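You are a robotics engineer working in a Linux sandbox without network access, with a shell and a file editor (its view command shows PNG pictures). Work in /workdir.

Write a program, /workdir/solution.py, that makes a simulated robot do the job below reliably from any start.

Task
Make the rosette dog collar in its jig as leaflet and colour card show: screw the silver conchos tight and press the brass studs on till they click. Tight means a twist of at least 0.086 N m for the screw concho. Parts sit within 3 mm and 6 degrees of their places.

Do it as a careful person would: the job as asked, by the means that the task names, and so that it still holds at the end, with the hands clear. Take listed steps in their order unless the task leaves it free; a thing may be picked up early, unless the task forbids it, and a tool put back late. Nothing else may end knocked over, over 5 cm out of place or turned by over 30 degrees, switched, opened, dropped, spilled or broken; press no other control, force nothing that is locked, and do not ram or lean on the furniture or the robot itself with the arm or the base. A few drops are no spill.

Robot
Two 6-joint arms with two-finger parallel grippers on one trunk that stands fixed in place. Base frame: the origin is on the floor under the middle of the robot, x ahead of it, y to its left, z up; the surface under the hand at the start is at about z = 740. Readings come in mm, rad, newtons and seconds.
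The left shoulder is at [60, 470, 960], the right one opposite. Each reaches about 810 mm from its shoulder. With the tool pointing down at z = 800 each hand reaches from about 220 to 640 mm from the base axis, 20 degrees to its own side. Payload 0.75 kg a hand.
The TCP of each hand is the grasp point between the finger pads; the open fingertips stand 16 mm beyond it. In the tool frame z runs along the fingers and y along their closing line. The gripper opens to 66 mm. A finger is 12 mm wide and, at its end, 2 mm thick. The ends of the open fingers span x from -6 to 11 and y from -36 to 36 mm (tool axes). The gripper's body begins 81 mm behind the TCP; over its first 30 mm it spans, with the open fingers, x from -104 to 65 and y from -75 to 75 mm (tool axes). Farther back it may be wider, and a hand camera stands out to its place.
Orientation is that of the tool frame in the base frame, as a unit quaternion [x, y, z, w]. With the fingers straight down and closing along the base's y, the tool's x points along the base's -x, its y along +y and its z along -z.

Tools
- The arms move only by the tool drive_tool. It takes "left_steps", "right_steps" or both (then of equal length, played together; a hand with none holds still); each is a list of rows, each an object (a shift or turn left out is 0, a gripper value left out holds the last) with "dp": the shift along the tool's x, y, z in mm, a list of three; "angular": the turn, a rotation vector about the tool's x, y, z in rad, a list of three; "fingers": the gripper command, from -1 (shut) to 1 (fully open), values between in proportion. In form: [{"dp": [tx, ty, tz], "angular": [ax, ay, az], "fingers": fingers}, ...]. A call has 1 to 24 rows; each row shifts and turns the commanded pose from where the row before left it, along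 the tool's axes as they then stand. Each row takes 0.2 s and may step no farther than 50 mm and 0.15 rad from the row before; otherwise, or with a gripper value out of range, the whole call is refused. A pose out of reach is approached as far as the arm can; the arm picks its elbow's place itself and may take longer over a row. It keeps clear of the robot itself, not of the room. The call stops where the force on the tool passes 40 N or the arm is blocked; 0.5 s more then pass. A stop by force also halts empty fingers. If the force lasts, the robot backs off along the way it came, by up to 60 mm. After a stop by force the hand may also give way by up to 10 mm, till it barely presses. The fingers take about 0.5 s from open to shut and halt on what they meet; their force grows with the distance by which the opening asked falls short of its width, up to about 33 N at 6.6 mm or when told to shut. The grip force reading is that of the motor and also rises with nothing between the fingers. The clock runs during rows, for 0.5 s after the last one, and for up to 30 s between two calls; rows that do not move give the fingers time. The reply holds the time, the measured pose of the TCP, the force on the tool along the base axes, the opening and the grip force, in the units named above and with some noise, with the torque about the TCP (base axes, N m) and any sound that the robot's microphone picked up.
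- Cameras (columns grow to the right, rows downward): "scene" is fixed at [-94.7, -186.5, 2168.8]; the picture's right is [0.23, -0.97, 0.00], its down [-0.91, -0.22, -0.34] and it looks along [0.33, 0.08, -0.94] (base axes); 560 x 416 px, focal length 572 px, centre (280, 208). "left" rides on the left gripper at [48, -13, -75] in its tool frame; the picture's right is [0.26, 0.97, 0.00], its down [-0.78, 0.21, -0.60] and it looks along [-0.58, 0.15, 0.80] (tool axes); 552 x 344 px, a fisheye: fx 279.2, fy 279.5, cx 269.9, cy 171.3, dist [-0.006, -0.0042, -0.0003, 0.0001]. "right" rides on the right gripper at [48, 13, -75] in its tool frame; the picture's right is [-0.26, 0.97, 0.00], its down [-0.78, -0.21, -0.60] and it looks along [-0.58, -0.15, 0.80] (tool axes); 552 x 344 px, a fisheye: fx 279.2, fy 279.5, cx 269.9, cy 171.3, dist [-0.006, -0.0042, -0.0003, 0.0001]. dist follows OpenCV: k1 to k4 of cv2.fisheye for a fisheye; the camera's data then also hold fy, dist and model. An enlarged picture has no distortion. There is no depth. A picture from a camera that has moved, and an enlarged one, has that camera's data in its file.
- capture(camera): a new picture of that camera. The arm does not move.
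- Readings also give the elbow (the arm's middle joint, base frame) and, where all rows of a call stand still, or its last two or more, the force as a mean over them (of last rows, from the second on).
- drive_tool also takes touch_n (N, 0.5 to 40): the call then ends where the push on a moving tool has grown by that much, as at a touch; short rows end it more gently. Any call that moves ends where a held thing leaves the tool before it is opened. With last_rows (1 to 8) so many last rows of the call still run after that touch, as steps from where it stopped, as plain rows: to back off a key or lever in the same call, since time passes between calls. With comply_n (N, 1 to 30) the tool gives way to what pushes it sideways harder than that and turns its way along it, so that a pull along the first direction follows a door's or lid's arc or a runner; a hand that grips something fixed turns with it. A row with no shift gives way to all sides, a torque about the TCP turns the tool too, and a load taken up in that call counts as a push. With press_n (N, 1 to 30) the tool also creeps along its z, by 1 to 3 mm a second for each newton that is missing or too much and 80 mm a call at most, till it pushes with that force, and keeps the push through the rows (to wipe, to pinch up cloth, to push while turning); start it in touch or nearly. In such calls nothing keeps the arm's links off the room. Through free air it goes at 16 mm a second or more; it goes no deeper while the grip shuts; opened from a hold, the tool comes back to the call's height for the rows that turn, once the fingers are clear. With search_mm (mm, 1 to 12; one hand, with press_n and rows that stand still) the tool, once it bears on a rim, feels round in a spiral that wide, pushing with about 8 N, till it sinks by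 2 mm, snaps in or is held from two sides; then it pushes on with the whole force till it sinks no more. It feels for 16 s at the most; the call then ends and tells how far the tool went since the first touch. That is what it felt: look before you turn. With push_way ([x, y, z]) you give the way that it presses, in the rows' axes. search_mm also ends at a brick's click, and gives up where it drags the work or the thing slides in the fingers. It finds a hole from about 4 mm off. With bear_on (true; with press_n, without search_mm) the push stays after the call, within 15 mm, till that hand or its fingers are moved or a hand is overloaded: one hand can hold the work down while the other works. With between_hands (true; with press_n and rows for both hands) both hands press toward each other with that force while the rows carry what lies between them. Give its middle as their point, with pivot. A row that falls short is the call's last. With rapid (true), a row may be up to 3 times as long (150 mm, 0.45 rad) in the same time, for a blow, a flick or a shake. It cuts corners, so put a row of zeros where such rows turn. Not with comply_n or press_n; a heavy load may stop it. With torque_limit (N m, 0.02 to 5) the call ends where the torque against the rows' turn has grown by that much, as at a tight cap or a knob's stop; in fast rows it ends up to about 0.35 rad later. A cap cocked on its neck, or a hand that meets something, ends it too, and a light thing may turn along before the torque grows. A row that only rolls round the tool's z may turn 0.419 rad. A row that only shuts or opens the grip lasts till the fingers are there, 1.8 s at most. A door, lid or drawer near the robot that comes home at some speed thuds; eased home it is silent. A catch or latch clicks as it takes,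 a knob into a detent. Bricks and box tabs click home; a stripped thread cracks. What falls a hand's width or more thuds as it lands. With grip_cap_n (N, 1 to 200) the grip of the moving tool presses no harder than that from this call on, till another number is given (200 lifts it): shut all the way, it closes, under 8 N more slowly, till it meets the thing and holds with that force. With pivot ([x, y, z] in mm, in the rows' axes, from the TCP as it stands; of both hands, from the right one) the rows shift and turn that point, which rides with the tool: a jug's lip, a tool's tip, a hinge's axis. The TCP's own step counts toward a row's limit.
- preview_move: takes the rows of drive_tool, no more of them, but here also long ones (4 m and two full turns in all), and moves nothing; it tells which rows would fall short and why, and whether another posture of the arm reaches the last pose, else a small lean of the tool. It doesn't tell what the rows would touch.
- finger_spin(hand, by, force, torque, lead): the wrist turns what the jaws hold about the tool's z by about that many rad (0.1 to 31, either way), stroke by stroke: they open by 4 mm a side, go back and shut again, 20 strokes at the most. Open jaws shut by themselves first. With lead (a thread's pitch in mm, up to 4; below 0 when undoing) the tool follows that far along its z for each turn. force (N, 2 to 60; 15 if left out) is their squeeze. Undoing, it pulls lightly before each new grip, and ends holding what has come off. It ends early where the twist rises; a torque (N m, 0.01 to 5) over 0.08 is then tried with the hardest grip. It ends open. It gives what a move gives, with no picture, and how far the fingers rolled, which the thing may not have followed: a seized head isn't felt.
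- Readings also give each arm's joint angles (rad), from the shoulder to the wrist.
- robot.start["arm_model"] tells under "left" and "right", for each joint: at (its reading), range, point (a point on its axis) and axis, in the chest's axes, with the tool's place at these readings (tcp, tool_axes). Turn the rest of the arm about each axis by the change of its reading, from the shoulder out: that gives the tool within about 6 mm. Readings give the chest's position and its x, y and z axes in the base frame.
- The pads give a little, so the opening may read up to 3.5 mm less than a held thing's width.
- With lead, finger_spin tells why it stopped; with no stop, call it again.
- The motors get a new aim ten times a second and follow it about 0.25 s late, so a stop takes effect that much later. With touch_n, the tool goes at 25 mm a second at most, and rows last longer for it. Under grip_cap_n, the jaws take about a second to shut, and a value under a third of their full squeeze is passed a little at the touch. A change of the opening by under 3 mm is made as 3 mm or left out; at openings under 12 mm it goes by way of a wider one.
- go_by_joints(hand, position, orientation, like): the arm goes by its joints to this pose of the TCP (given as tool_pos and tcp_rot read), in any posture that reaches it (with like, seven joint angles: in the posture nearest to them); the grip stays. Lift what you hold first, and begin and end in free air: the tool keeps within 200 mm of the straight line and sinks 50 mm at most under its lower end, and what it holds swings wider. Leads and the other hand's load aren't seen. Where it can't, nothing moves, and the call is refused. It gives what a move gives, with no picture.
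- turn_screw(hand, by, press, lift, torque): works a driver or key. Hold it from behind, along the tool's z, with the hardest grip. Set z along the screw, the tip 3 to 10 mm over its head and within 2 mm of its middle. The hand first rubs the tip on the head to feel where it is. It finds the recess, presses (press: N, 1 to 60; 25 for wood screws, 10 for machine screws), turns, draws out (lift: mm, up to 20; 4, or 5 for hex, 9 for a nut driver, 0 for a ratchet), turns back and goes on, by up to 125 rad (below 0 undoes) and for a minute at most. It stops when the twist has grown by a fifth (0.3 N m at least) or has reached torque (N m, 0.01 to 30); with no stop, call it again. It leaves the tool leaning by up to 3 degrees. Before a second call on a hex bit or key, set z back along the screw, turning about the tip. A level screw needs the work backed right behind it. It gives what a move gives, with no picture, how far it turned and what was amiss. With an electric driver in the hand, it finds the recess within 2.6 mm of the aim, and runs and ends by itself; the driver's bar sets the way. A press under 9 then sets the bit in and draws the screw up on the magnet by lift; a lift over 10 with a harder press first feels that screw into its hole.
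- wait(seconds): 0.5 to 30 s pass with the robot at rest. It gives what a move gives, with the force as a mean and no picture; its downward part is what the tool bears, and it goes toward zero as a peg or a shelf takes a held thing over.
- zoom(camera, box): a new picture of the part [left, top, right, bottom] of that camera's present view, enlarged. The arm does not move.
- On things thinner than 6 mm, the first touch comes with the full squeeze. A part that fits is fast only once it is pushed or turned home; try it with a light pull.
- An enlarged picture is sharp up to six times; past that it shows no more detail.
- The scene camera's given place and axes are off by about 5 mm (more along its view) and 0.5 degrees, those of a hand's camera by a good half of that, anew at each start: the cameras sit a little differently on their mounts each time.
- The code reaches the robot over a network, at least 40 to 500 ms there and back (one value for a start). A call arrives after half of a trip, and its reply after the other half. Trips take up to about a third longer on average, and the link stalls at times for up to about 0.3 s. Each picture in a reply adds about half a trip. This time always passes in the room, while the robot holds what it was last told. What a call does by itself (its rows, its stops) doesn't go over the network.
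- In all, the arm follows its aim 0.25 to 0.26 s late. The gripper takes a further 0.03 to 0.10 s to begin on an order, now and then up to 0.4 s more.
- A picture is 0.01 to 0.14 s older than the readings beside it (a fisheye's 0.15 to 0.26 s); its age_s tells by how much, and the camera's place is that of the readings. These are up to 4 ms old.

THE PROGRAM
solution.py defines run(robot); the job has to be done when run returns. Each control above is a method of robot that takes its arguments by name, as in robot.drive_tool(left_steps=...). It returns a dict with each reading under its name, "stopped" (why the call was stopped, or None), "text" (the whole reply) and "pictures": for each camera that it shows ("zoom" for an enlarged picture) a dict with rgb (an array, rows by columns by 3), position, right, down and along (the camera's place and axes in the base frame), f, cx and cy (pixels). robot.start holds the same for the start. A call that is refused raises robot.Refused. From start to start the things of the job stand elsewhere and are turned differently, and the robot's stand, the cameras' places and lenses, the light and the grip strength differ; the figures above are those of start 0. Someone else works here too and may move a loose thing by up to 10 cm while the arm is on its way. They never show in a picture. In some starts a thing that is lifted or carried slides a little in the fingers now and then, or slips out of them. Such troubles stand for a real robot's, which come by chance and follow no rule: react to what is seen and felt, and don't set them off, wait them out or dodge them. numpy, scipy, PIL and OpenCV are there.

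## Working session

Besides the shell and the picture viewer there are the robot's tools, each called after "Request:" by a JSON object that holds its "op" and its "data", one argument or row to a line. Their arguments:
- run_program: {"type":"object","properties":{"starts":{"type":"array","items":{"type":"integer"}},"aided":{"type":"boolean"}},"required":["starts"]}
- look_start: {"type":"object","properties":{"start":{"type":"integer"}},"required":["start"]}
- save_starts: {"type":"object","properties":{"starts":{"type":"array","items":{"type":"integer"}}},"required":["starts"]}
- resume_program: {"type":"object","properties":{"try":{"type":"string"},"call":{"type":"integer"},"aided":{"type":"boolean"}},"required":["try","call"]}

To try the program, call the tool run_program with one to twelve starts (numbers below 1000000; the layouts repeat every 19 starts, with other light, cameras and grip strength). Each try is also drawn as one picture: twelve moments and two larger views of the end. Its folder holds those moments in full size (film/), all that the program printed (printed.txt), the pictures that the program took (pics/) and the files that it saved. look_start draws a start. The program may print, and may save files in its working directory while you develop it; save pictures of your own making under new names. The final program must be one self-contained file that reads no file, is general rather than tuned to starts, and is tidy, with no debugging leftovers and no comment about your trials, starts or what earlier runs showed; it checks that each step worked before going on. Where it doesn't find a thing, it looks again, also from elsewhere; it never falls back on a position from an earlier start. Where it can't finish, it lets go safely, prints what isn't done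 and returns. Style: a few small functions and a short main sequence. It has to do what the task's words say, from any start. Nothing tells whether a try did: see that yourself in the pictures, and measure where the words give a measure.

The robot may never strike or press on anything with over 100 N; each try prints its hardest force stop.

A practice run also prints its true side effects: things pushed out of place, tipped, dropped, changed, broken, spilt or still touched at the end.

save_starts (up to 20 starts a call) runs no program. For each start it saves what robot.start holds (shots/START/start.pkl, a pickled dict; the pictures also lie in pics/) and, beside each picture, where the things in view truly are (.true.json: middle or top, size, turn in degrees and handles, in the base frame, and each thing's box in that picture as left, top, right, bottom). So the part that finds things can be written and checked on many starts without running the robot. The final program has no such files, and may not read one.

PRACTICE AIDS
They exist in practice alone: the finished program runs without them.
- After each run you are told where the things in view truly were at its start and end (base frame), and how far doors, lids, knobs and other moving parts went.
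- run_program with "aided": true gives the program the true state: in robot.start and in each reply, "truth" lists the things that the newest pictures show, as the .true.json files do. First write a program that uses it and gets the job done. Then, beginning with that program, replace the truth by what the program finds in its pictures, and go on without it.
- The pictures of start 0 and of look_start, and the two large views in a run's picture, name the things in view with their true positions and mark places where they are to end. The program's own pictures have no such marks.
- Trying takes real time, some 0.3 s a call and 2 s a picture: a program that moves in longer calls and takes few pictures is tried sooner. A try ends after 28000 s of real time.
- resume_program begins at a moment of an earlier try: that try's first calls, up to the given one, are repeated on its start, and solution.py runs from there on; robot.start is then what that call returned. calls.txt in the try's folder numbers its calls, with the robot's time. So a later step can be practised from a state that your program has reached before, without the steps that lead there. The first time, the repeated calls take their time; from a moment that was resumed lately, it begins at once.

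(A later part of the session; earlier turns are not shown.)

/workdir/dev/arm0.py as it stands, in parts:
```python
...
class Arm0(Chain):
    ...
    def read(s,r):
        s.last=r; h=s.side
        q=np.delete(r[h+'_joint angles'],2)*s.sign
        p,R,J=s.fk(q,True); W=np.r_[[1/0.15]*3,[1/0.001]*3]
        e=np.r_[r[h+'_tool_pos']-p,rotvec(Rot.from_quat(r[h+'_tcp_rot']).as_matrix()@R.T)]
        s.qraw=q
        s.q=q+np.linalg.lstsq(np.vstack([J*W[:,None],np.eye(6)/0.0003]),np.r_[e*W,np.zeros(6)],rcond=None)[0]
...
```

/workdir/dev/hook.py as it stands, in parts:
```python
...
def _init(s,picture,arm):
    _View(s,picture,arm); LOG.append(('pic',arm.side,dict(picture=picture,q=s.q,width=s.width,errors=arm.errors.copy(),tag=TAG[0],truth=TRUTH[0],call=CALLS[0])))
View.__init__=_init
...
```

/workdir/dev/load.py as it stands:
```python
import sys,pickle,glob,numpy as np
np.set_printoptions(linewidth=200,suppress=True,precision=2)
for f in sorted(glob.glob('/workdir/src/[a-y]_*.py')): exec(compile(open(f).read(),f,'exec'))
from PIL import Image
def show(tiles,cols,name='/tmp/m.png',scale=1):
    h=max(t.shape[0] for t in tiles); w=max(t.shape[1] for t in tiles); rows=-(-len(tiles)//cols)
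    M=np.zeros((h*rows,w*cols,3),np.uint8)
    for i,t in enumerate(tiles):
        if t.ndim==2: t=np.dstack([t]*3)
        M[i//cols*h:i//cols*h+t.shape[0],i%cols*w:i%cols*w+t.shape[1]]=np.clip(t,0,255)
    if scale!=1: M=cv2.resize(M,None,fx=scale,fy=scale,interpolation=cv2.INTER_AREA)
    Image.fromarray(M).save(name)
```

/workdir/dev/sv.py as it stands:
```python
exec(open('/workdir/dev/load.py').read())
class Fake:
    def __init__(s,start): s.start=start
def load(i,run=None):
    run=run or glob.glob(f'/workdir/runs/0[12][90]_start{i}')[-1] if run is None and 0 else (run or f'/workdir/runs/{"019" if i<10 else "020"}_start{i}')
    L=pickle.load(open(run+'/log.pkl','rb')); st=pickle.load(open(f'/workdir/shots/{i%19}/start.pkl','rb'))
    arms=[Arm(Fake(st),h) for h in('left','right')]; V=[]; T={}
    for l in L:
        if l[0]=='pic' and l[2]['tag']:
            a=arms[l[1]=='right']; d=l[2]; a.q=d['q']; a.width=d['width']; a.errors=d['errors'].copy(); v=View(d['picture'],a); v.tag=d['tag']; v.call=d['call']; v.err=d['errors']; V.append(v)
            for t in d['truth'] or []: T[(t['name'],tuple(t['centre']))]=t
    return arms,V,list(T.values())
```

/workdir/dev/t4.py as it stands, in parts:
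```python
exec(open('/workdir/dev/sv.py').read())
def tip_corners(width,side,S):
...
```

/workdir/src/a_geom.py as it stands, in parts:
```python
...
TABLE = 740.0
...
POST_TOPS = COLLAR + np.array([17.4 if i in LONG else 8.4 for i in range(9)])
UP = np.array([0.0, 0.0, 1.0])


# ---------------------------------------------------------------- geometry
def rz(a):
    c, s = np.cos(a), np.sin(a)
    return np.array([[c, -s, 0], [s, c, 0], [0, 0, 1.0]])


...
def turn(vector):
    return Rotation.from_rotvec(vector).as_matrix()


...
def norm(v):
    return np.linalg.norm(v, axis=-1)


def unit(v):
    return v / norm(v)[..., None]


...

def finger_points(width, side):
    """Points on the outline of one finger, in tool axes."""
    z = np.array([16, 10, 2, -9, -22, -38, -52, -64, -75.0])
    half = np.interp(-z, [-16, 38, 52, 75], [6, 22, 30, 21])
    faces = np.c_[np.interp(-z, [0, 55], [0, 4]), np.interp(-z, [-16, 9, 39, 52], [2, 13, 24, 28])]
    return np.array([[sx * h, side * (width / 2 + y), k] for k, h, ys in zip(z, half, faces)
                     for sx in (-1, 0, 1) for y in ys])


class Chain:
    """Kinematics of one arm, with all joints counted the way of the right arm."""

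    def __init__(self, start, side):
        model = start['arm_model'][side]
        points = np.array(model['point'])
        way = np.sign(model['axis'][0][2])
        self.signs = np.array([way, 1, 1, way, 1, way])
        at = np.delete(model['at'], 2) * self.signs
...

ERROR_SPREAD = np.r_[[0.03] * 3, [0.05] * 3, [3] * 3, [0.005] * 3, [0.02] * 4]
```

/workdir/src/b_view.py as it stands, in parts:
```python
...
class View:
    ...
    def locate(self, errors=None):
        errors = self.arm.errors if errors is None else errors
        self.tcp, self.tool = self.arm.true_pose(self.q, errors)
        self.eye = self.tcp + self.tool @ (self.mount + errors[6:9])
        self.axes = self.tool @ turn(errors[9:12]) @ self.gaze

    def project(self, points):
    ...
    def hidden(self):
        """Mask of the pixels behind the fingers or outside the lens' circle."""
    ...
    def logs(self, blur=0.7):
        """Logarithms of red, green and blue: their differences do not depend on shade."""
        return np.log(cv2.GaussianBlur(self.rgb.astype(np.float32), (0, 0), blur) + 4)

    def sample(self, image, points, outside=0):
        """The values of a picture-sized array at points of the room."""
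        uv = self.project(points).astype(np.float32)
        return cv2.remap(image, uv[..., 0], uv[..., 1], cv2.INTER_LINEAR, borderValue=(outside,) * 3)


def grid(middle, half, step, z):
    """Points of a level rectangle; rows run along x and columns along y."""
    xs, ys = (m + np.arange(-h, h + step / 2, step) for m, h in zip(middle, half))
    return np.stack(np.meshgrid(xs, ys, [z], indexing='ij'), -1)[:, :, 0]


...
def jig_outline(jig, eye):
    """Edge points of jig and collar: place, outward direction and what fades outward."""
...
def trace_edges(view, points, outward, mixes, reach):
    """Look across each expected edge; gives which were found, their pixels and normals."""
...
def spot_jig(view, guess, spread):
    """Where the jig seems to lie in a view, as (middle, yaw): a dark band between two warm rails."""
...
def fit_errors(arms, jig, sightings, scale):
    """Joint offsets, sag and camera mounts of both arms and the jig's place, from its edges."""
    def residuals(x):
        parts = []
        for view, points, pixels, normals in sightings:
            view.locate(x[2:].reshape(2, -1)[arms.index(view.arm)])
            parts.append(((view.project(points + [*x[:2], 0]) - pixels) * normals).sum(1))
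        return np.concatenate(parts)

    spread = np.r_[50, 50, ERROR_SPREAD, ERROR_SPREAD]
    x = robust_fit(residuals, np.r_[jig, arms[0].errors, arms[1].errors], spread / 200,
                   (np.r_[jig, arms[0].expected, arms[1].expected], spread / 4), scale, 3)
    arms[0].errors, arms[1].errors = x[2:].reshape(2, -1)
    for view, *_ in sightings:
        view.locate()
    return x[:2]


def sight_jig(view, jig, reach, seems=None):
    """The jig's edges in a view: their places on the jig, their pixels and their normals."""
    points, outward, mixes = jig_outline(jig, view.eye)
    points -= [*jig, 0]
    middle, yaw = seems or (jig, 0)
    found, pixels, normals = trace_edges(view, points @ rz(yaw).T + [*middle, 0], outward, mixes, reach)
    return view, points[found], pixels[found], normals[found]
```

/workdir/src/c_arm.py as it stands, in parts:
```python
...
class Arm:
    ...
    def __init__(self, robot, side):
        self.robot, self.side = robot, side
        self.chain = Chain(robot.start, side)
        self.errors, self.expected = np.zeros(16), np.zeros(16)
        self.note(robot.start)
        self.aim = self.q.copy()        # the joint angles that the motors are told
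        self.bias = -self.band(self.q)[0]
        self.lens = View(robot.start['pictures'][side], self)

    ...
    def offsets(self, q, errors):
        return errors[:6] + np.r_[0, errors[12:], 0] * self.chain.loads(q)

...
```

View /tmp/m.png

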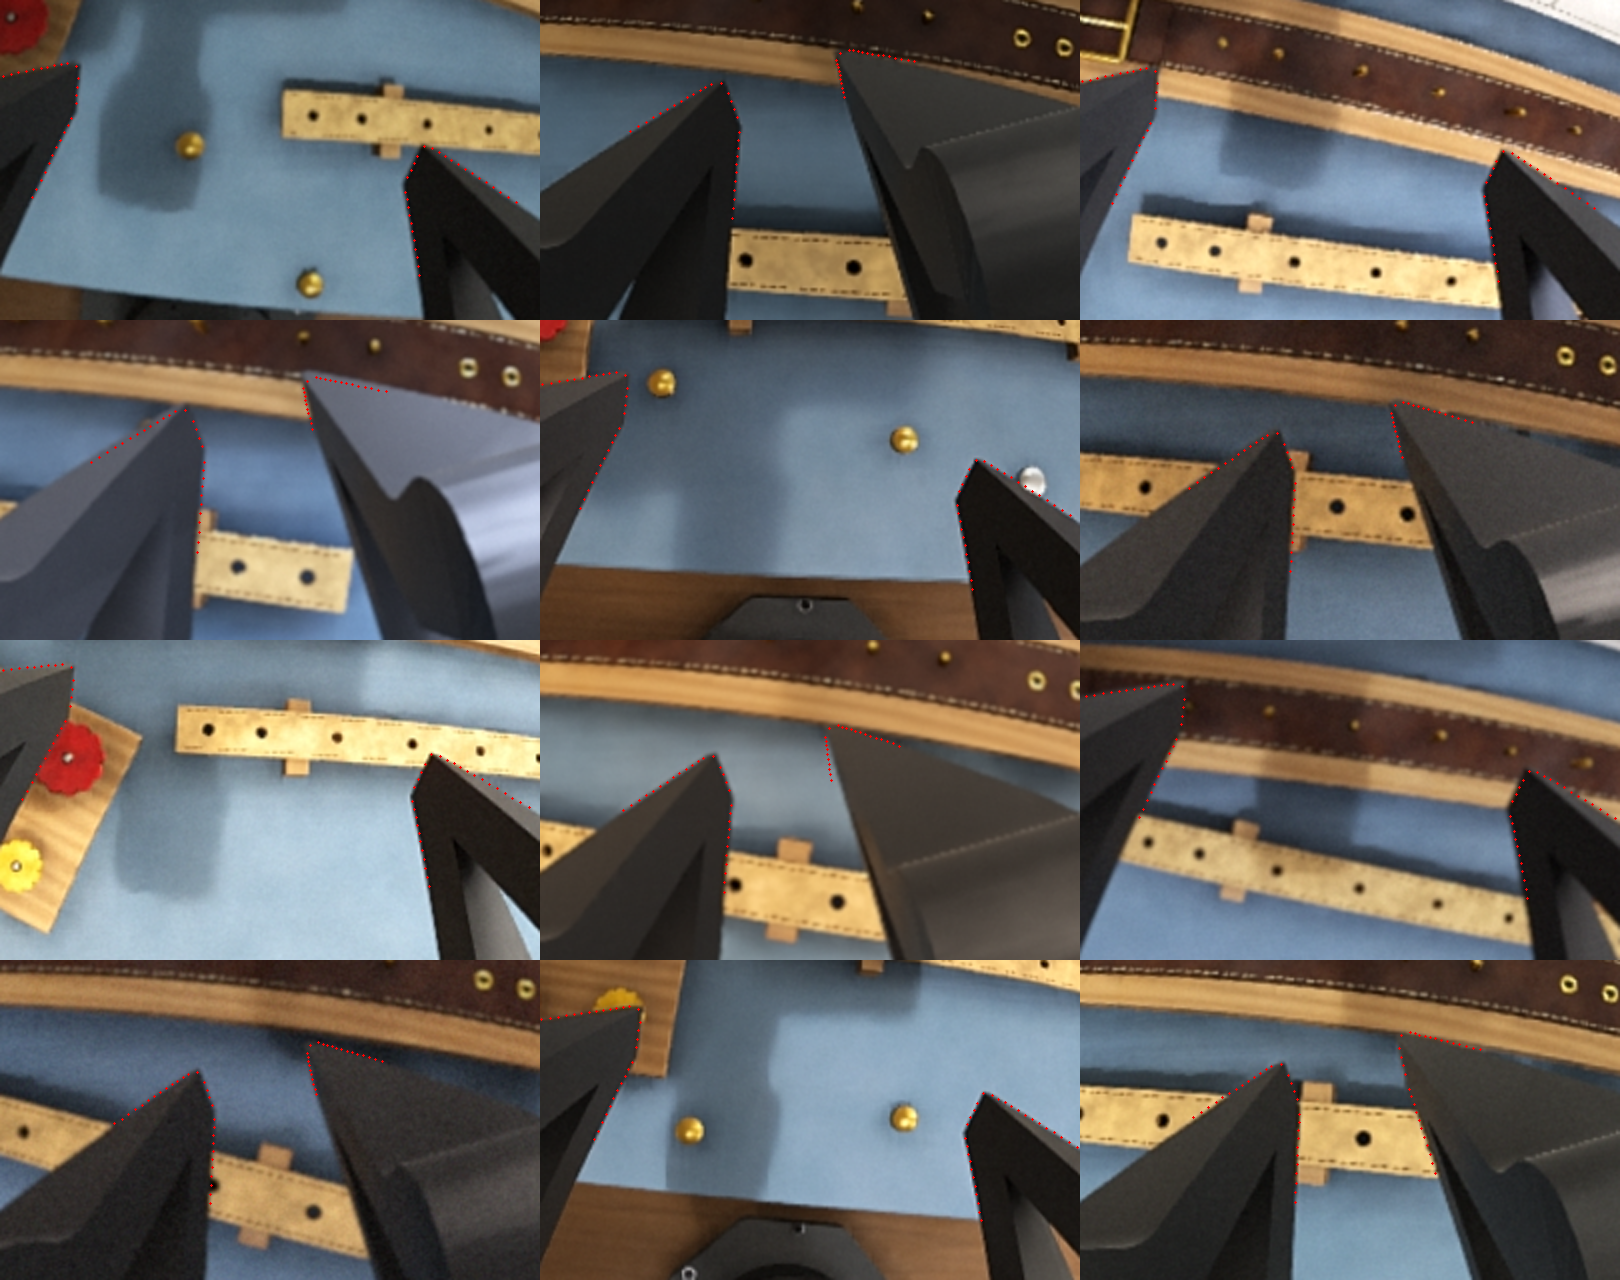

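```bash
cd /workdir && python3 - <<'E'
s=open('src/a_geom.py').read()
s=s.replace("ERROR_SPREAD = np.r_[[0.03] * 3, [0.05] * 3, [3] * 3, [0.005] * 3, [0.02] * 4]",
"ERROR_SPREAD = np.r_[[0.03] * 3, [0.05] * 3, [0.005] * 3, [0.02] * 4]    # joints, camera, sag")
a=s.index("def finger_points"); b=s.index("class Chain")
s=s[:a]+'''def finger_points(width, side):
    """Points on the outline of one finger, in tool axes."""
    z = np.array([16, 10, 2, -9, -22, -38, -52, -64, -75.0])
    edges = np.c_[np.interp(-z, [-16, 38, 52, 75], [-2.2, -20, -28, -21]),
                  np.interp(-z, [-16, 38, 52, 75], [6.5, 22, 30, 21])]
    faces = np.c_[np.interp(-z, [0, 55], [0, 4]), np.interp(-z, [-16, 9, 39, 52], [2, 13, 24, 28])]
    return np.array([[x, side * (width / 2 + y), k] for k, xs, ys in zip(z, edges, faces)
                     for x in (*xs, xs.mean()) for y in ys])


'''+s[b:]
s=s.replace("UP = np.array([0.0, 0.0, 1.0])\n","""UP = np.array([0.0, 0.0, 1.0])
TIP = np.array([-2.2, 0, 15.8])     # the lower corner of the fingertips, in tool axes
""")
open('src/a_geom.py','w').write(s)
s=open('src/b_view.py').read()
s=s.replace("""        self.eye = self.tcp + self.tool @ (self.mount + errors[6:9])
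        self.axes = self.tool @ turn(errors[9:12]) @ self.gaze
""","""        skew = self.tool @ turn(errors[6:9])
        self.eye = self.tcp + self.tool @ TIP + skew @ (self.mount + self.arm.camera_shift - TIP)
        self.axes = skew @ self.gaze
""")
s=s.replace("def grid(",'''def edge_field(view, blur, power):
    """Strength and doubled direction of the colour edges at each pixel."""
    colours = cv2.GaussianBlur(view.logs(0.5), (0, 0), blur) @ np.float32([[.2, 1, 0], [.2, -1, -1], [.2, 0, 1]])
    dv, du = np.float32(2.5 * blur) * np.array(np.gradient(colours, axis=(0, 1)))
    field = np.dstack([(du * du - dv * dv).sum(2), 2 * (du * dv).sum(2)])
    return field / ((du * du + dv * dv).sum(2, keepdims=True) + 0.1 ** 2) ** power


def match(view, outline, along, start, spans, seen=None, nodes=11):
    """Search, coarse to fine, for the numbers that lay an outline on a picture's edges.

    outline turns the numbers into points of the room, and along is the outline's direction there.
    Gives the numbers and the share of the outline that the picture bears out."""
    x, spans = np.array(start, float), np.array(spans, float)
    lattice = np.stack(np.meshgrid(*[np.linspace(-1, 1, nodes)] * len(x)), -1).reshape(-1, len(x))
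    seen = 1 - cv2.dilate(view.hidden(), np.ones((9, 9))) if seen is None else seen
    finest = 0.8 if view.fisheye else 1.6

    def support(pixels, power):
        u, v = np.moveaxis(pixels, -1, 0).astype(np.float32)
        field = cv2.remap(edge_field(view, blur, power) * seen[..., None], u, v, cv2.INTER_LINEAR)
        return (field * facing).sum(2).mean(1)

    while True:
        pixels = view.project(outline(x))
        du, dv = unit(view.project(outline(x) + 0.1 * along) - pixels).T
        facing = np.c_[dv * dv - du * du, -2 * du * dv]
        flows = np.array([view.project(outline(x + d)) - pixels for d in np.diag(spans)])
        step = np.median(norm(flows), 1).max() * 2 / (nodes - 1)
        blur = max(0.5 * step, finest)
        x += spans * lattice[support(pixels + np.tensordot(lattice, flows, 1), 0.75).argmax()]
        spans *= 3.6 / (nodes - 1)
        if step < 0.2 * finest:
            return x, support(view.project(outline(x))[None], 1)[0]


def find_ring(view, guess, radius, reach, depth=4.0):
    """The middle of a level circle near a guess, and how clearly it shows."""
    angles = np.linspace(0, 2 * np.pi, 72, endpoint=False)
    spokes = np.c_[np.cos(angles), np.sin(angles), 0 * angles]
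    ways = np.array([[1, 0, 0], [0, 1, 0], unit(view.eye - guess)])
    x, clarity = match(view, lambda x: guess + x @ ways + radius * spokes, np.cross(UP, spokes),
                       (0, 0, 0), (reach, reach, depth))
    return guess + x @ ways, clarity


def camera_shift(view):
    """How far the camera sits from its nominal place, by the outline of the fingertips."""
    corners = np.array([[-2.2, 0, 15.8], [6.4, 0, 15.7], [6.6, 1.8, 17.5], [-8.8, 1.5, -6],
                        [8.3, 0.5, -6], [11.8, 11.8, -6]]) + [0, view.width / 2, 0]
    points, along = [], []
    for tip in (corners, corners * [1, -1, 1]):
        tip = view.tcp + tip @ view.tool.T
        hull = cv2.convexHull(view.project(tip).astype(np.float32), returnPoints=False)[:, 0]
        for i, j in zip(hull, np.roll(hull, -1)):
            if min(i, j) < 3:
                edge = np.linspace(tip[i], tip[j], int(norm(tip[i] - tip[j])) + 2)[1:-1]
                points += list(edge)
                along += [unit(tip[j] - tip[i])] * len(edge)
    shift, _ = match(view, lambda x: points - view.tool @ x, np.array(along), (0, 0, 0), (8, 8, 7),
                     np.ones(view.rgb.shape[:2], np.float32), 21)
    return view.arm.camera_shift + shift


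def grid(''')
open('src/b_view.py','w').write(s)
s=open('src/c_arm.py').read()
s=s.replace("self.errors, self.expected = np.zeros(16), np.zeros(16)","self.errors, self.camera_shift = np.zeros(13), np.zeros(3)").replace("errors[12:]","errors[9:]")
open('src/c_arm.py','w').write(s)
s=open('src/b_view.py').read()
s=s.replace("np.r_[jig, arms[0].expected, arms[1].expected]","np.r_[jig, np.zeros(26)]")
open('src/b_view.py','w').write(s)
s=open('dev/sv.py').read()
s=s.replace("a.errors=d['errors'].copy();","a.errors=d['errors'].copy() if len(d['errors'])==13 else np.zeros(13); a.camera_shift=d.get('shift',np.zeros(3));")
open('dev/sv.py','w').write(s)
s=open('dev/hook.py').read()
s=s.replace("errors=arm.errors.copy(),","errors=arm.errors.copy(),shift=arm.camera_shift.copy(),")
open('dev/hook.py','w').write(s)
E
cat > dev/t5.py <<'E'
exec(open('/workdir/dev/sv.py').read())
import time
for i in range(0,19):
    arms,V,T=load(i)
    for a in arms:
        t=time.time(); S=np.array([camera_shift(v) for v in V if v.arm is a]); m=np.median(S,0)
        print(i,a.side[0],m,'dev',np.round(norm(S-m),1),round(time.time()-t,1))
E
python3 dev/t5.py
```

```text
0 l [ 3.    1.91 -0.59] dev [0.2 0.3 0.3 1.  0.  0.3 0.5 0.1] 1.2
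0 r [-5.7  -0.17 -1.36] dev [0.3 0.7 0.6 3.  0.6 0.1 0.2 0.9] 1.2
1 l [ 3.97  1.96 -0.38] dev [0.2 0.5 0.2 0.3 0.1 0.1 0.4 0.2] 1.2
1 r [-6.68 -0.29  1.97] dev [0.5 2.  0.8 0.8 0.2 0.5 0.2 0.8] 1.2
2 l [0.6  0.27 0.27] dev [0.7 1.1 0.1 0.3 0.2 0.3 0.4 0.6] 1.1
2 r [0.36 0.62 1.47] dev [0.7 3.7 0.5 3.5 0.2 0.5 0.4 0.5] 1.1
3 l [-4.24  3.6   0.05] dev [0.1 1.3 0.2 0.6 0.2 0.4 0.2 0.1] 1.1
3 r [-0.92  3.78  0.54] dev [0.5 4.1 0.6 3.5 0.1 0.2 0.5 0.7] 1.1
4 l [-1.4  -2.01 -1.57] dev [0.7 2.3 0.5 3.8 0.3 0.6 0.2 0.4] 1.1
4 r [ 2.56  1.18 -3.09] dev [0.4 3.2 0.5 2.1 0.8 0.3 0.2 0.2] 1.2
5 l [-0.62 -1.49 -1.86] dev [0.2 0.2 0.  0.7 0.4 0.1 0.3 0.2] 1.1
5 r [-0.85 -3.23  0.78] dev [0.4 0.3 0.4 1.5 0.6 0.7 0.4 0.6] 1.1
6 l [-0.86 -0.25  1.89] dev [0.2 2.2 0.2 2.  0.3 0.2 0.1 0.4] 1.1
6 r [-4.6   2.41  3.25] dev [0.5 1.9 0.4 1.6 0.1 0.5 0.5 0.2] 1.1
7 l [ 1.65 -0.54 -4.45] dev [0.2 0.6 0.3 1.9 0.4 0.2 0.6 0.3] 1.1
7 r [ 2.84 -1.78 -0.69] dev [0.3 0.3 0.6 1.1 0.4 0.3 0.4 0.8] 1.1
8 l [ 2.55  0.99 -0.34] dev [0.3 0.4 0.2 0.1 1.1 0.3 0.2 0.2] 1.1
8 r [-1.94  0.14 -1.08] dev [0.6 2.7 0.8 2.2 0.5 0.6 0.6 0.9] 1.1
9 l [-2.78  0.81  1.48] dev [0.5 2.9 0.1 1.4 0.7 0.4 0.1 0.3] 1.1
9 r [-2.74 -2.84  4.11] dev [0.3 0.9 0.3 1.2 0.3 0.5 0.2 0.9] 1.1
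10 l [ 0.99  0.77 -1.66] dev [0.1 0.2 0.2 0.9 0.3 0.1 0.3 0.2] 1.1
10 r [-1.   -2.17 -0.29] dev [0.3 1.9 0.8 1.3 1.  0.3 0.6 0.9] 1.1
11 l [-0.99  1.74 -1.93] dev [0.4 0.7 0.2 1.4 0.4 0.1 0.2 0.9] 1.1
11 r [ 0.9  -0.58  0.85] dev [0.1 2.6 0.7 1.4 0.1 0.5 0.4 0.5] 1.2
12 l [ 1.24  0.23 -0.21] dev [0.8 1.4 0.5 3.9 0.3 0.6 0.6 0.4] 1.1
12 r [-2.4   2.84 -0.85] dev [0.5 3.2 0.7 3.  0.2 0.8 0.5 0.6] 1.1
13 l [-0.55  2.39 -1.82] dev [0.4 0.5 0.3 0.4 0.  0.5 0.1 0.1] 1.1
13 r [1.48 1.09 2.48] dev [0.5 1.6 0.6 1.8 0.3 0.3 0.5 0.3] 1.1
14 l [-0.57  1.52 -1.66] dev [0.3 0.7 0.3 0.7 0.4 0.3 0.2 0.5] 1.2
14 r [ 0.27  1.88 -2.67] dev [0.3 2.3 0.4 3.4 0.3 0.4 0.6 0.9] 1.1
15 l [-0.14 -2.29 -4.51] dev [0.4 3.1 0.2 3.5 0.2 0.4 0.4 0.6] 1.1
15 r [-3.86  1.4   3.14] dev [0.4 1.4 0.3 1.6 0.5 0.7 0.2 0.5] 1.2
16 l [-0.28 -0.36  0.86] dev [0.6 1.4 0.4 0.8 0.3 0.7 0.2 0.6] 1.1
16 r [ 1.18 -0.16 -1.19] dev [0.3 2.5 0.4 1.3 1.  0.5 0.3 0.5] 1.1
17 l [ 2.22  1.82 -0.21] dev [0.3 1.7 0.5 1.  0.4 0.1 0.1 0.6] 1.1
17 r [ 4.12  2.7  -1.87] dev [0.5 4.1 0.5 5.3 0.4 0.8 0.6 0.6] 1.1
18 l [ 2.22 -0.24 -1.82] dev [0.1 1.3 0.3 1.  0.3 0.1 0.1 0.1] 1.1
18 r [ 0.38 -1.3  -3.15] dev [0.5 1.9 0.1 1.2 0.5 0.4 0.5 0.8] 1.1
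```

```bash
cd /workdir && cat >> dev/sv.py <<'E'
def calib(arms,V):
    for a in arms:
        a.errors=np.zeros(13); a.camera_shift=np.zeros(3)
        for v in V: v.locate()
        a.camera_shift=np.median([camera_shift(v) for v in V if v.arm is a and v.width>60],0)
    jig=None; used=[]; S=[]
    for v in V:
        v.locate(); seems=spot_jig(v,(500,10) if jig is None else jig,130 if jig is None else 40)
        if seems[0] is None: continue
        if jig is None: jig=seems[0]
        jig=fit_errors(arms,jig,S+[sight_jig(v,jig,8,seems)],2.0)
        jig=fit_errors(arms,jig,S+[sight_jig(v,jig,5)],1.0)
        S.append(sight_jig(v,jig,3))
    for _ in range(2):
        S=[sight_jig(s[0],jig,3) for s in S]; jig=fit_errors(arms,jig,S,0.6)
    for v in V: v.locate()
    r=[np.median(abs(((v.project(P+[*jig,0])-px)*n).sum(1))) for v,P,px,n in S]
    return jig,np.array(r)
def loadc(i):
    arms,V,T=load(i); jig,E,Sh=pickle.load(open(f'/tmp/cal{i}.pkl','rb'))
    for a,e,s in zip(arms,E,Sh): a.errors=e; a.camera_shift=s
    for v in V: v.locate()
    return arms,V,T,jig
E
cat > dev/t6.py <<'E'
exec(open('/workdir/dev/sv.py').read())
import time
for i in range(int(sys.argv[1]),19,2):
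    t=time.time(); arms,V,T=load(i); jig,r=calib(arms,V)
    pickle.dump((jig,[a.errors for a in arms],[a.camera_shift for a in arms]),open(f'/tmp/cal{i}.pkl','wb'))
    o=[]
    for a in arms:
        D=[]
        for t_ in T:
            if 'stud' in t_['name']:
                c=np.r_[t_['centre'][:2],748]
                for v in V:
                    px=v.project(c)
                    if v.arm is a and 20<px[0]<530 and 20<px[1]<324 and norm((c-v.eye)[:2])<0.6*(v.eye[2]-748) and not v.hidden()[int(px[1]),int(px[0])]:
                        p,cl=find_ring(v,c,7,9,.1)
                        if cl>0.6: D.append(p-c)
        D=np.array(D).reshape(-1,3)[:,:2]; o.append(f'{len(D)} {np.median(D,0)} sd {D.std(0)}')
    print(i,jig,'res',r.mean().round(2),r.max().round(2),*o,round(time.time()-t),flush=True)
E
(OMP_NUM_THREADS=1 python3 dev/t6.py 0 > /tmp/a0.txt 2>&1 & OMP_NUM_THREADS=1 python3 dev/t6.py 1 > /tmp/a1.txt 2>&1; wait); cat /tmp/a0.txt /tmp/a1.txt | sort -n
```

```text
0 [532.53 -31.06] res 0.42 0.83 7 [-2.65 -1.41] sd [0.88 1.33] 9 [-4.01 -0.85] sd [1.21 1.01] 7
1 [432.09  21.16] res 0.32 0.66 7 [-3.78 -1.56] sd [1.19 1.3 ] 8 [-4.06  0.57] sd [0.63 0.88] 7
2 [589.3   24.08] res 0.24 0.4 9 [2.68 3.36] sd [1.5 1.1] 8 [3.02 2.84] sd [0.55 1.48] 7
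3 [529.25 -28.73] res 0.26 0.87 2 [-7.97 -0.23] sd [1.08 1.59] 14 [-6.53  0.07] sd [0.83 0.96] 7
4 [438.93  68.04] res 0.31 0.6 10 [ 3.73 -3.65] sd [1.39 1.82] 6 [ 3.11 -2.98] sd [0.53 0.93] 7
5 [581.41 -30.09] res 0.3 0.5 8 [-4.52 -1.09] sd [1.02 1.28] 9 [-4.34 -1.57] sd [0.42 0.62] 7
6 [484.41 -77.97] res 0.29 0.46 2 [-1.87  0.55] sd [0.16 0.94] 17 [-0.98  0.76] sd [0.68 1.09] 8
7 [533.15 -28.74] res 0.26 0.49 5 [-2.36  1.8 ] sd [1.06 0.72] 10 [-2.34  0.41] sd [1.04 0.89] 7
8 [590.07  19.71] res 0.25 0.35 7 [ 3.92 -0.97] sd [0.85 0.86] 6 [ 4.36 -1.93] sd [1.19 0.49] 7
9 [577.42  11.91] res 0.34 0.62 7 [-7.51  2.88] sd [1.36 1.64] 8 [-7.27 -1.72] sd [1.12 1.54] 7
10 [590.38 -34.26] res 0.31 0.59 7 [4.19 7.08] sd [1.32 1.66] 9 [ 5.04 -3.29] sd [0.79 1.37] 7
11 [489.3   21.07] res 0.31 0.53 11 [ 3.38 -0.58] sd [0.63 1.42] 8 [3.22 0.81] sd [0.93 1.78] 7
12 [577.77  70.56] res 0.62 1.26 6 [ 0.42 -2.35] sd [2.61 1.91] 7 [-8.85  0.34] sd [0.96 0.85] 7
13 [486.33  72.15] res 0.33 0.55 9 [0.55 0.33] sd [0.47 0.89] 10 [-0.16  2.46] sd [0.63 0.61] 7
14 [536.49  20.5 ] res 0.27 0.68 10 [ 0.1  -0.04] sd [0.72 0.88] 8 [0.52 0.2 ] sd [0.61 0.93] 8
15 [487.95  21.43] res 0.3 0.53 2 [2.48 0.65] sd [0.3  0.98] 11 [2.1 1. ] sd [0.44 0.93] 7
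16 [485.71  21.17] res 0.38 0.95 8 [0.46 1.19] sd [0.69 1.46] 12 [0.07 0.49] sd [0.79 0.58] 8
17 [432.73 -79.07] res 0.41 0.78 6 [-1.96  0.14] sd [0.38 1.26] 8 [-2.86  0.34] sd [1.49 1.89] 8
18 [479.4  -15.44] res 0.27 0.43 8 [-5.79  4.47] sd [1.31 1.02] 9 [-5.8  -4.33] sd [0.49 0.91] 7
```

```bash
cd /workdir && python3 - <<'E'
exec(open('/workdir/dev/sv.py').read())
arms,V,T,jig=loadc(12)
print(arms[0].errors*1000,arms[1].errors*1000,sep='\n')
tiles=[]
for v in V[:6]+V[8:14]:
    im=v.rgb.copy(); P=jig_outline(jig,v.eye)[0]
    for p in v.project(P): cv2.circle(im,tuple(np.rint(p).astype(int).tolist()),1,(255,0,0),-1)
    _,P,px,n=sight_jig(v,jig,3)
    r=((v.project(P+[*jig,0])-px)*n).sum(1); print(len(P),np.median(abs(r)).round(2),end='; ')
    tiles.append(im)
show(tiles,3)
E
```

```text
[-30.12 -20.15  24.79 -19.81 -54.82 -42.17  -0.1    1.04  -0.42  -7.5   -0.39   0.04  -0.4 ]
[ -0.08   3.96   7.26   3.36  33.22 -14.84   1.77   0.51  -0.17 -12.59  -1.25  -1.12   0.33]
58 0.62; 48 1.16; 19 0.96; 29 1.19; 45 0.98; 74 0.5; 254 0.24; 221 0.32; 96 0.32; 75 0.34; 211 0.2; 200 0.37; 
```

View /tmp/m.png

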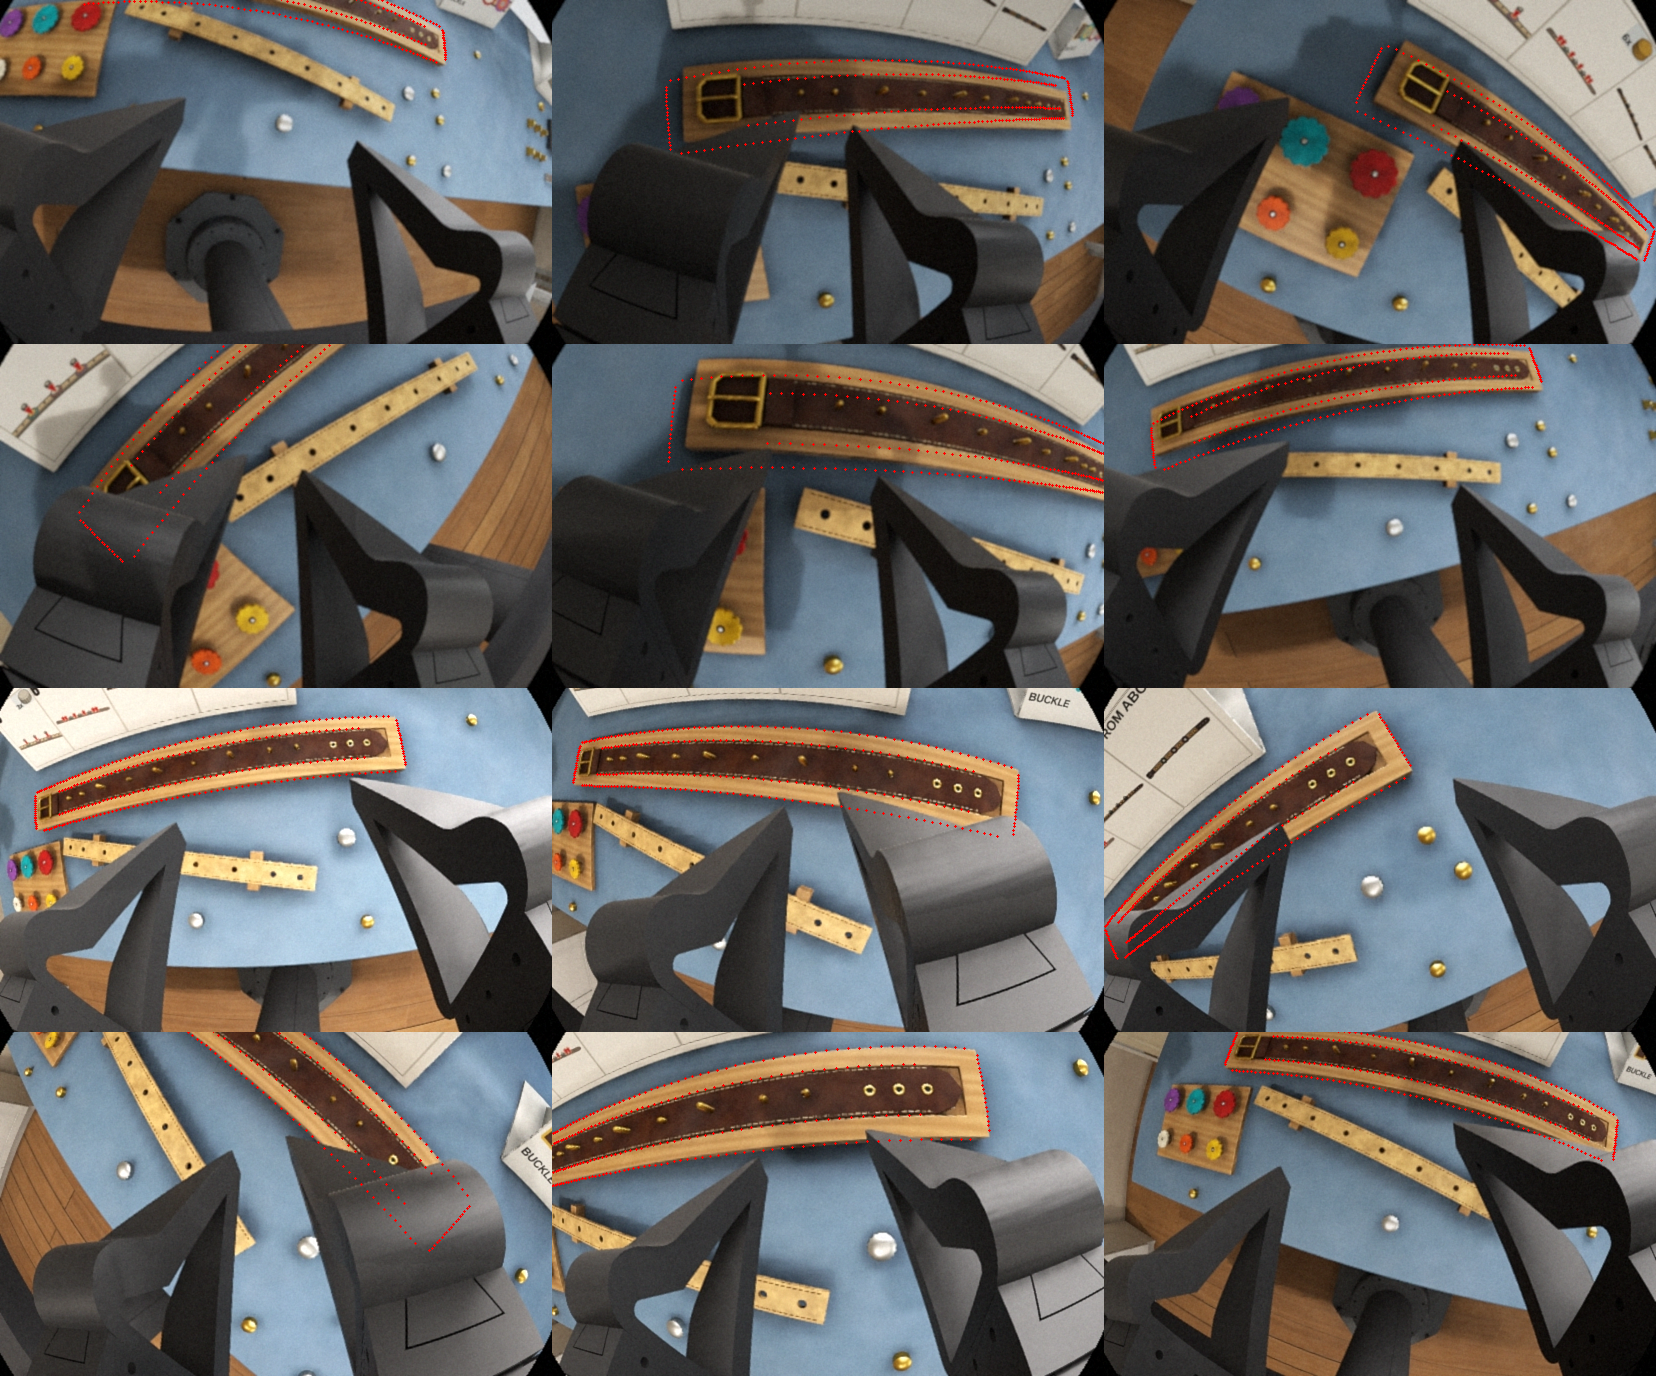

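```bash
cd /workdir && python3 - <<'E'
s=open('dev/sv.py').read()
a=s.index("    jig=None; used=[]"); b=s.index("    for v in V: v.locate()\n    r=[")
s=s[:a]+'''    for v in V: v.locate()
    jig=np.median([m for m,_ in (spot_jig(v,(500,10),130) for v in V[:2]+V[8:10]) if m is not None],0)
    for spread,reach,scale in((50,8,12),(24,6,4),(0,6,1.5),(0,3,0.8),(0,3,0.6)):
        seems=[spot_jig(v,jig,spread) if spread else (jig,0) for v in V]
        S=[sight_jig(v,jig,reach,s) for v,s in zip(V,seems) if s[0] is not None]
        jig=fit_errors(arms,jig,S,scale)
        for v in V: v.locate()
    S=[s for s in S if len(s[1])>40]
'''+s[b:]
open('dev/sv.py','w').write(s)
E
(OMP_NUM_THREADS=1 python3 dev/t6.py 0 > /tmp/a0.txt 2>&1 & OMP_NUM_THREADS=1 python3 dev/t6.py 1 > /tmp/a1.txt 2>&1; wait); cat /tmp/a0.txt /tmp/a1.txt | sort -n
```

```text
0 [529.86 -28.69] res 0.38 0.7 7 [-4.05 -2.88] sd [0.89 1.66] 9 [-6.33  0.99] sd [0.92 0.95] 7
1 [431.97  21.2 ] res 0.32 0.66 7 [-3.86 -1.56] sd [1.18 1.35] 8 [-4.17  0.59] sd [0.65 0.91] 7
2 [589.31  24.11] res 0.23 0.37 9 [2.68 3.39] sd [1.5 1.1] 8 [3.02 2.93] sd [0.56 1.46] 7
3 [528.35 -29.  ] res 0.28 0.94 2 [-8.77 -0.44] sd [1.07 1.61] 14 [-7.48  0.01] sd [0.76 0.83] 7
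4 [437.63  65.64] res 0.32 0.69 10 [ 1.49 -1.8 ] sd [1.17 1.43] 6 [ 1.69 -5.08] sd [0.54 0.79] 7
5 [581.31 -30.25] res 0.32 0.51 8 [-4.51 -1.19] sd [1.01 1.31] 9 [-4.45 -1.71] sd [0.42 0.58] 6
6 [484.39 -78.11] res 0.28 0.41 2 [-1.88  0.49] sd [0.16 0.89] 17 [-1.14  0.74] sd [0.67 1.1 ] 7
7 [532.95 -29.59] res 0.27 0.47 5 [-2.68  1.71] sd [1.07 0.68] 10 [-2.72 -0.14] sd [0.89 0.84] 7
8 [590.1   19.68] res 0.25 0.35 7 [ 3.93 -1.  ] sd [0.82 0.8 ] 6 [ 4.35 -1.92] sd [1.16 0.49] 7
9 [576.69  21.77] res 0.41 0.96 7 [-9.2   0.69] sd [1.12 1.16] 9 [-8.11  1.06] sd [1.06 1.41] 7
10 [591.13 -32.81] res 0.32 0.64 7 [4.56 7.07] sd [1.39 1.83] 9 [ 6.04 -3.11] sd [0.91 1.18] 8
11 [489.41  21.08] res 0.32 0.57 11 [ 3.59 -0.51] sd [0.64 1.41] 8 [3.32 0.82] sd [0.92 1.81] 8
12 [590.06  65.34] res 0.38 0.62 3 [ 6.02 -6.03] sd [0.69 1.18] 7 [ 2.73 -3.75] sd [1.29 1.61] 7
13 [487.28  71.89] res 0.33 0.53 9 [ 1.61 -0.  ] sd [0.52 0.9 ] 10 [0.74 2.19] sd [0.67 0.59] 8
14 [536.39  20.29] res 0.3 0.84 10 [ 0.05 -0.15] sd [0.73 0.89] 8 [ 0.39 -0.03] sd [0.61 0.91] 8
15 [487.86  21.49] res 0.29 0.54 2 [2.5  0.71] sd [0.32 1.03] 11 [2.02 0.98] sd [0.45 0.97] 7
16 [485.84  24.12] res 0.34 0.68 8 [0.08 3.23] sd [0.42 1.01] 11 [-0.11  0.56] sd [0.88 0.67] 7
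17 [432.28 -79.01] res 0.42 0.92 6 [-2.28  0.18] sd [0.41 1.34] 8 [-3.48  0.58] sd [1.42 1.85] 7
18 [478.75  19.55] res 0.37 0.96 8 [-6.6 -0.5] sd [0.88 1.19] 9 [-6.32 -1.78] sd [0.68 0.87] 8
```

```bash
cd /workdir && python3 - <<'E'
s=open('src/b_view.py').read()
a=s.index("def sight_jig")
s=s[:a]+'''def sight_jig(view, jig, reaches, seems):
    """The jig's edges in a view: their places on the jig, their pixels and their normals."""
    points, outward, mixes = jig_outline(jig, view.eye)
    points -= [*jig, 0]
    middle, yaw = seems
    parts = []
    for part, reach in zip((outward[:, 1] == 0, outward[:, 1] != 0), reaches):
        found, pixels, normals = trace_edges(view, points[part] @ rz(yaw).T + [*middle, 0], outward[part], mixes[part], reach)
        parts.append((points[part][found], pixels[found], normals[found]))
    return (view, *map(np.concatenate, zip(*parts)))
'''
open('src/b_view.py','w').write(s)
s=open('dev/sv.py').read()
s=s.replace("((50,8,12),(24,6,4),(0,6,1.5),(0,3,0.8),(0,3,0.6))","((50,(8,50),12),(24,(6,50),6),(0,(6,30),3),(0,(4,10),1.2),(0,(3,3),0.6))")
open('dev/sv.py','w').write(s)
E
(OMP_NUM_THREADS=1 python3 dev/t6.py 0 > /tmp/a0.txt 2>&1 & OMP_NUM_THREADS=1 python3 dev/t6.py 1 > /tmp/a1.txt 2>&1; wait); cat /tmp/a0.txt /tmp/a1.txt | sort -n
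```

```text
0 [532.52 -31.39] res 0.41 0.7 7 [-2.68 -1.72] sd [0.83 1.33] 9 [-4.07 -0.9 ] sd [1.25 0.94] 7
1 [431.96  21.11] res 0.33 0.66 7 [-3.96 -1.56] sd [1.2  1.33] 8 [-4.26  0.55] sd [0.63 0.91] 7
2 [589.45  24.1 ] res 0.23 0.37 9 [2.8  3.37] sd [1.52 1.1 ] 8 [3.11 2.83] sd [0.57 1.45] 8
3 [528.49 -29.02] res 0.27 0.93 2 [-8.7  -0.34] sd [1.07 1.55] 14 [-7.41  0.01] sd [0.73 0.82] 8
4 [438.1   68.23] res 0.33 0.65 10 [ 2.89 -3.55] sd [1.33 1.7 ] 6 [ 2.27 -2.86] sd [0.56 0.98] 8
5 [581.36 -30.22] res 0.31 0.52 8 [-4.43 -1.17] sd [1.01 1.29] 9 [-4.33 -1.65] sd [0.41 0.56] 7
6 [485.12 -77.78] res 0.29 0.42 2 [-1.16  0.7 ] sd [0.15 0.92] 17 [-0.34  1.04] sd [0.65 1.  ] 8
7 [533.19 -28.66] res 0.27 0.48 5 [-2.37  1.79] sd [1.07 0.66] 10 [-2.34  0.46] sd [1.03 0.88] 7
8 [590.12  19.65] res 0.25 0.34 7 [ 3.93 -1.  ] sd [0.85 0.84] 6 [ 4.39 -1.96] sd [1.17 0.51] 7
9 [576.57  21.68] res 0.41 0.9 7 [-9.41  0.75] sd [1.12 1.11] 9 [-8.2   0.86] sd [1.08 1.45] 7
10 [584.65 -26.67] res 0.34 0.6 9 [-0.22  1.99] sd [1.64 1.5 ] 10 [0.19 1.76] sd [1.79 1.65] 8
11 [489.15  21.08] res 0.32 0.57 11 [ 3.27 -0.51] sd [0.64 1.42] 8 [3.02 0.81] sd [0.94 1.78] 7
12 [590.29  65.03] res 0.41 0.64 3 [ 6.29 -6.3 ] sd [0.65 1.13] 7 [ 2.79 -3.93] sd [1.28 1.6 ] 7
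13 [487.58  71.74] res 0.33 0.52 9 [ 1.97 -0.09] sd [0.55 0.94] 10 [0.95 2.27] sd [0.7  0.58] 8
14 [536.35  20.22] res 0.3 0.86 10 [ 0.   -0.23] sd [0.72 0.88] 8 [ 0.39 -0.12] sd [0.59 0.89] 8
15 [487.78  21.47] res 0.29 0.51 2 [2.4  0.71] sd [0.3  1.04] 11 [1.93 0.98] sd [0.45 0.96] 7
16 [486.1  21.2] res 0.36 0.87 8 [0.85 1.2 ] sd [0.65 1.39] 11 [0.32 0.56] sd [0.83 0.58] 8
17 [432.39 -79.14] res 0.42 0.91 6 [-2.23  0.07] sd [0.39 1.25] 8 [-3.34  0.45] sd [1.44 1.86] 8
18 [479.02  19.6 ] res 0.37 0.86 8 [-6.35 -0.51] sd [0.85 1.2 ] 9 [-6.13 -1.75] sd [0.65 0.85] 8
```

```bash
cd /workdir && cat > dev/t7.py <<'E'
exec(open('/workdir/dev/sv.py').read())
def things(T):
    out=[]
    for k,names in(('large',('purple','teal','red')),('small',('white','orange','yellow'))):
        R=sorted([t['centre'] for t in T if k in t['name']],key=lambda c:-c[1])
        out+=[(n,np.r_[c[:2],762]) for n,c in zip(names,R)]
    out+=[(t['name'].split()[-1],np.r_[t['centre'][:2],748]) for t in T if 'stud' in t['name'] or 'concho' in t['name']]
    return out
if __name__=='__main__':
  St={}
  for i in range(19):
    arms,V,T,jig=loadc(i)
    for v in V:
        lg=v.logs(); seen=1-v.hidden().astype(np.float32)
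        G=grid((jig[0]-120,0),(85,450),5,TABLE); ok=(v.sample(seen,G)>.9)&(norm((G-v.eye)[...,:2])<1.2*(v.eye[2]-TABLE))
        if ok.sum()<200: continue
        c=v.sample(lg,G)[ok]; w=c[:,0]-c[:,2]; tab=np.median(c[w<np.percentile(w,40)],0)
        St.setdefault('table',[]).append(np.r_[tab[0]-tab[1],tab[2]-tab[1],tab[1]])
        for n,p in things(T):
            if norm((p-v.eye)[:2])>0.9*(v.eye[2]-TABLE): continue
            r={'stud':7,'concho':9.2}.get(n,18.3 if n in('purple','teal','red') else 13)
            px=v.project(p)
            if not(25<px[0]<527 and 25<px[1]<319) or seen[int(px[1])-20:int(px[1])+20,int(px[0])-20:int(px[0])+20].min()<1: continue
            if (i+len(St[ 'table']))%2: continue
            p,cl=find_ring(v,p,r,11,.1)
            if cl<0.55: continue
            a=np.arange(12)*np.pi/6; c=np.median(v.sample(lg,(p+0.62*r*np.c_[np.cos(a),np.sin(a),0*a])[None])[0],0)
            St.setdefault(n,[]).append(np.r_[c[0]-c[1],c[2]-c[1],c[1]-tab[1],(c-tab)[0]-(c-tab)[1],(c-tab)[2]-(c-tab)[1]])
            if n=='red':
                c=v.sample(lg,(p+[-30,20,-10])[None,None])[0,0]; St.setdefault('wood',[]).append(np.r_[c[0]-c[1],c[2]-c[1],c[1]-tab[1],(c-tab)[0]-(c-tab)[1],(c-tab)[2]-(c-tab)[1]])
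  for n,s in St.items():
    s=np.array(s); print(n,len(s),*[np.percentile(s[:,k],[1,50,99]) for k in range(s.shape[1])])
E
python3 dev/t7.py
```

```text
table 304 [-0.28 -0.19 -0.11] [0.05 0.13 0.26] [4.48 4.84 5.2 ]
stud 159 [0.1  0.2  0.31] [-1.08 -0.78 -0.53] [-0.22  0.13  0.4 ] [0.3  0.4  0.51] [-1.17 -0.94 -0.68]
purple 18 [0.47 0.57 0.63] [0.54 0.65 0.79] [-1.12 -0.57 -0.4 ] [0.68 0.76 0.84] [0.44 0.53 0.61]
teal 19 [-1.87 -1.41 -1.14] [-0.06  0.01  0.09] [-0.24  0.18  0.23] [-1.67 -1.18 -0.98] [-0.14 -0.1  -0.08]
white 10 [0.01 0.05 0.12] [-0.2  -0.14 -0.09] [0.14 0.57 0.6 ] [0.22 0.25 0.31] [-0.37 -0.27 -0.25]
orange 16 [0.66 0.83 1.11] [-1.06 -0.6  -0.4 ] [-0.82 -0.24 -0.13] [0.82 1.01 1.25] [-1.14 -0.74 -0.59]
yellow 30 [0.11 0.22 0.32] [-1.67 -1.19 -0.93] [0.04 0.35 0.5 ] [0.32 0.41 0.49] [-1.76 -1.28 -1.02]
concho 72 [-0.05  0.01  0.08] [-0.09 -0.05  0.03] [0.04 0.44 0.71] [0.15 0.21 0.27] [-0.24 -0.18 -0.12]
red 27 [1.17 1.39 1.68] [-0.15 -0.09  0.03] [-1.59 -1.06 -0.83] [1.38 1.59 1.86] [-0.27 -0.2  -0.17]
wood 27 [0.2  0.26 0.35] [-0.56 -0.42 -0.28] [-0.35  0.16  0.35] [0.37 0.44 0.53] [-0.68 -0.53 -0.45]
```

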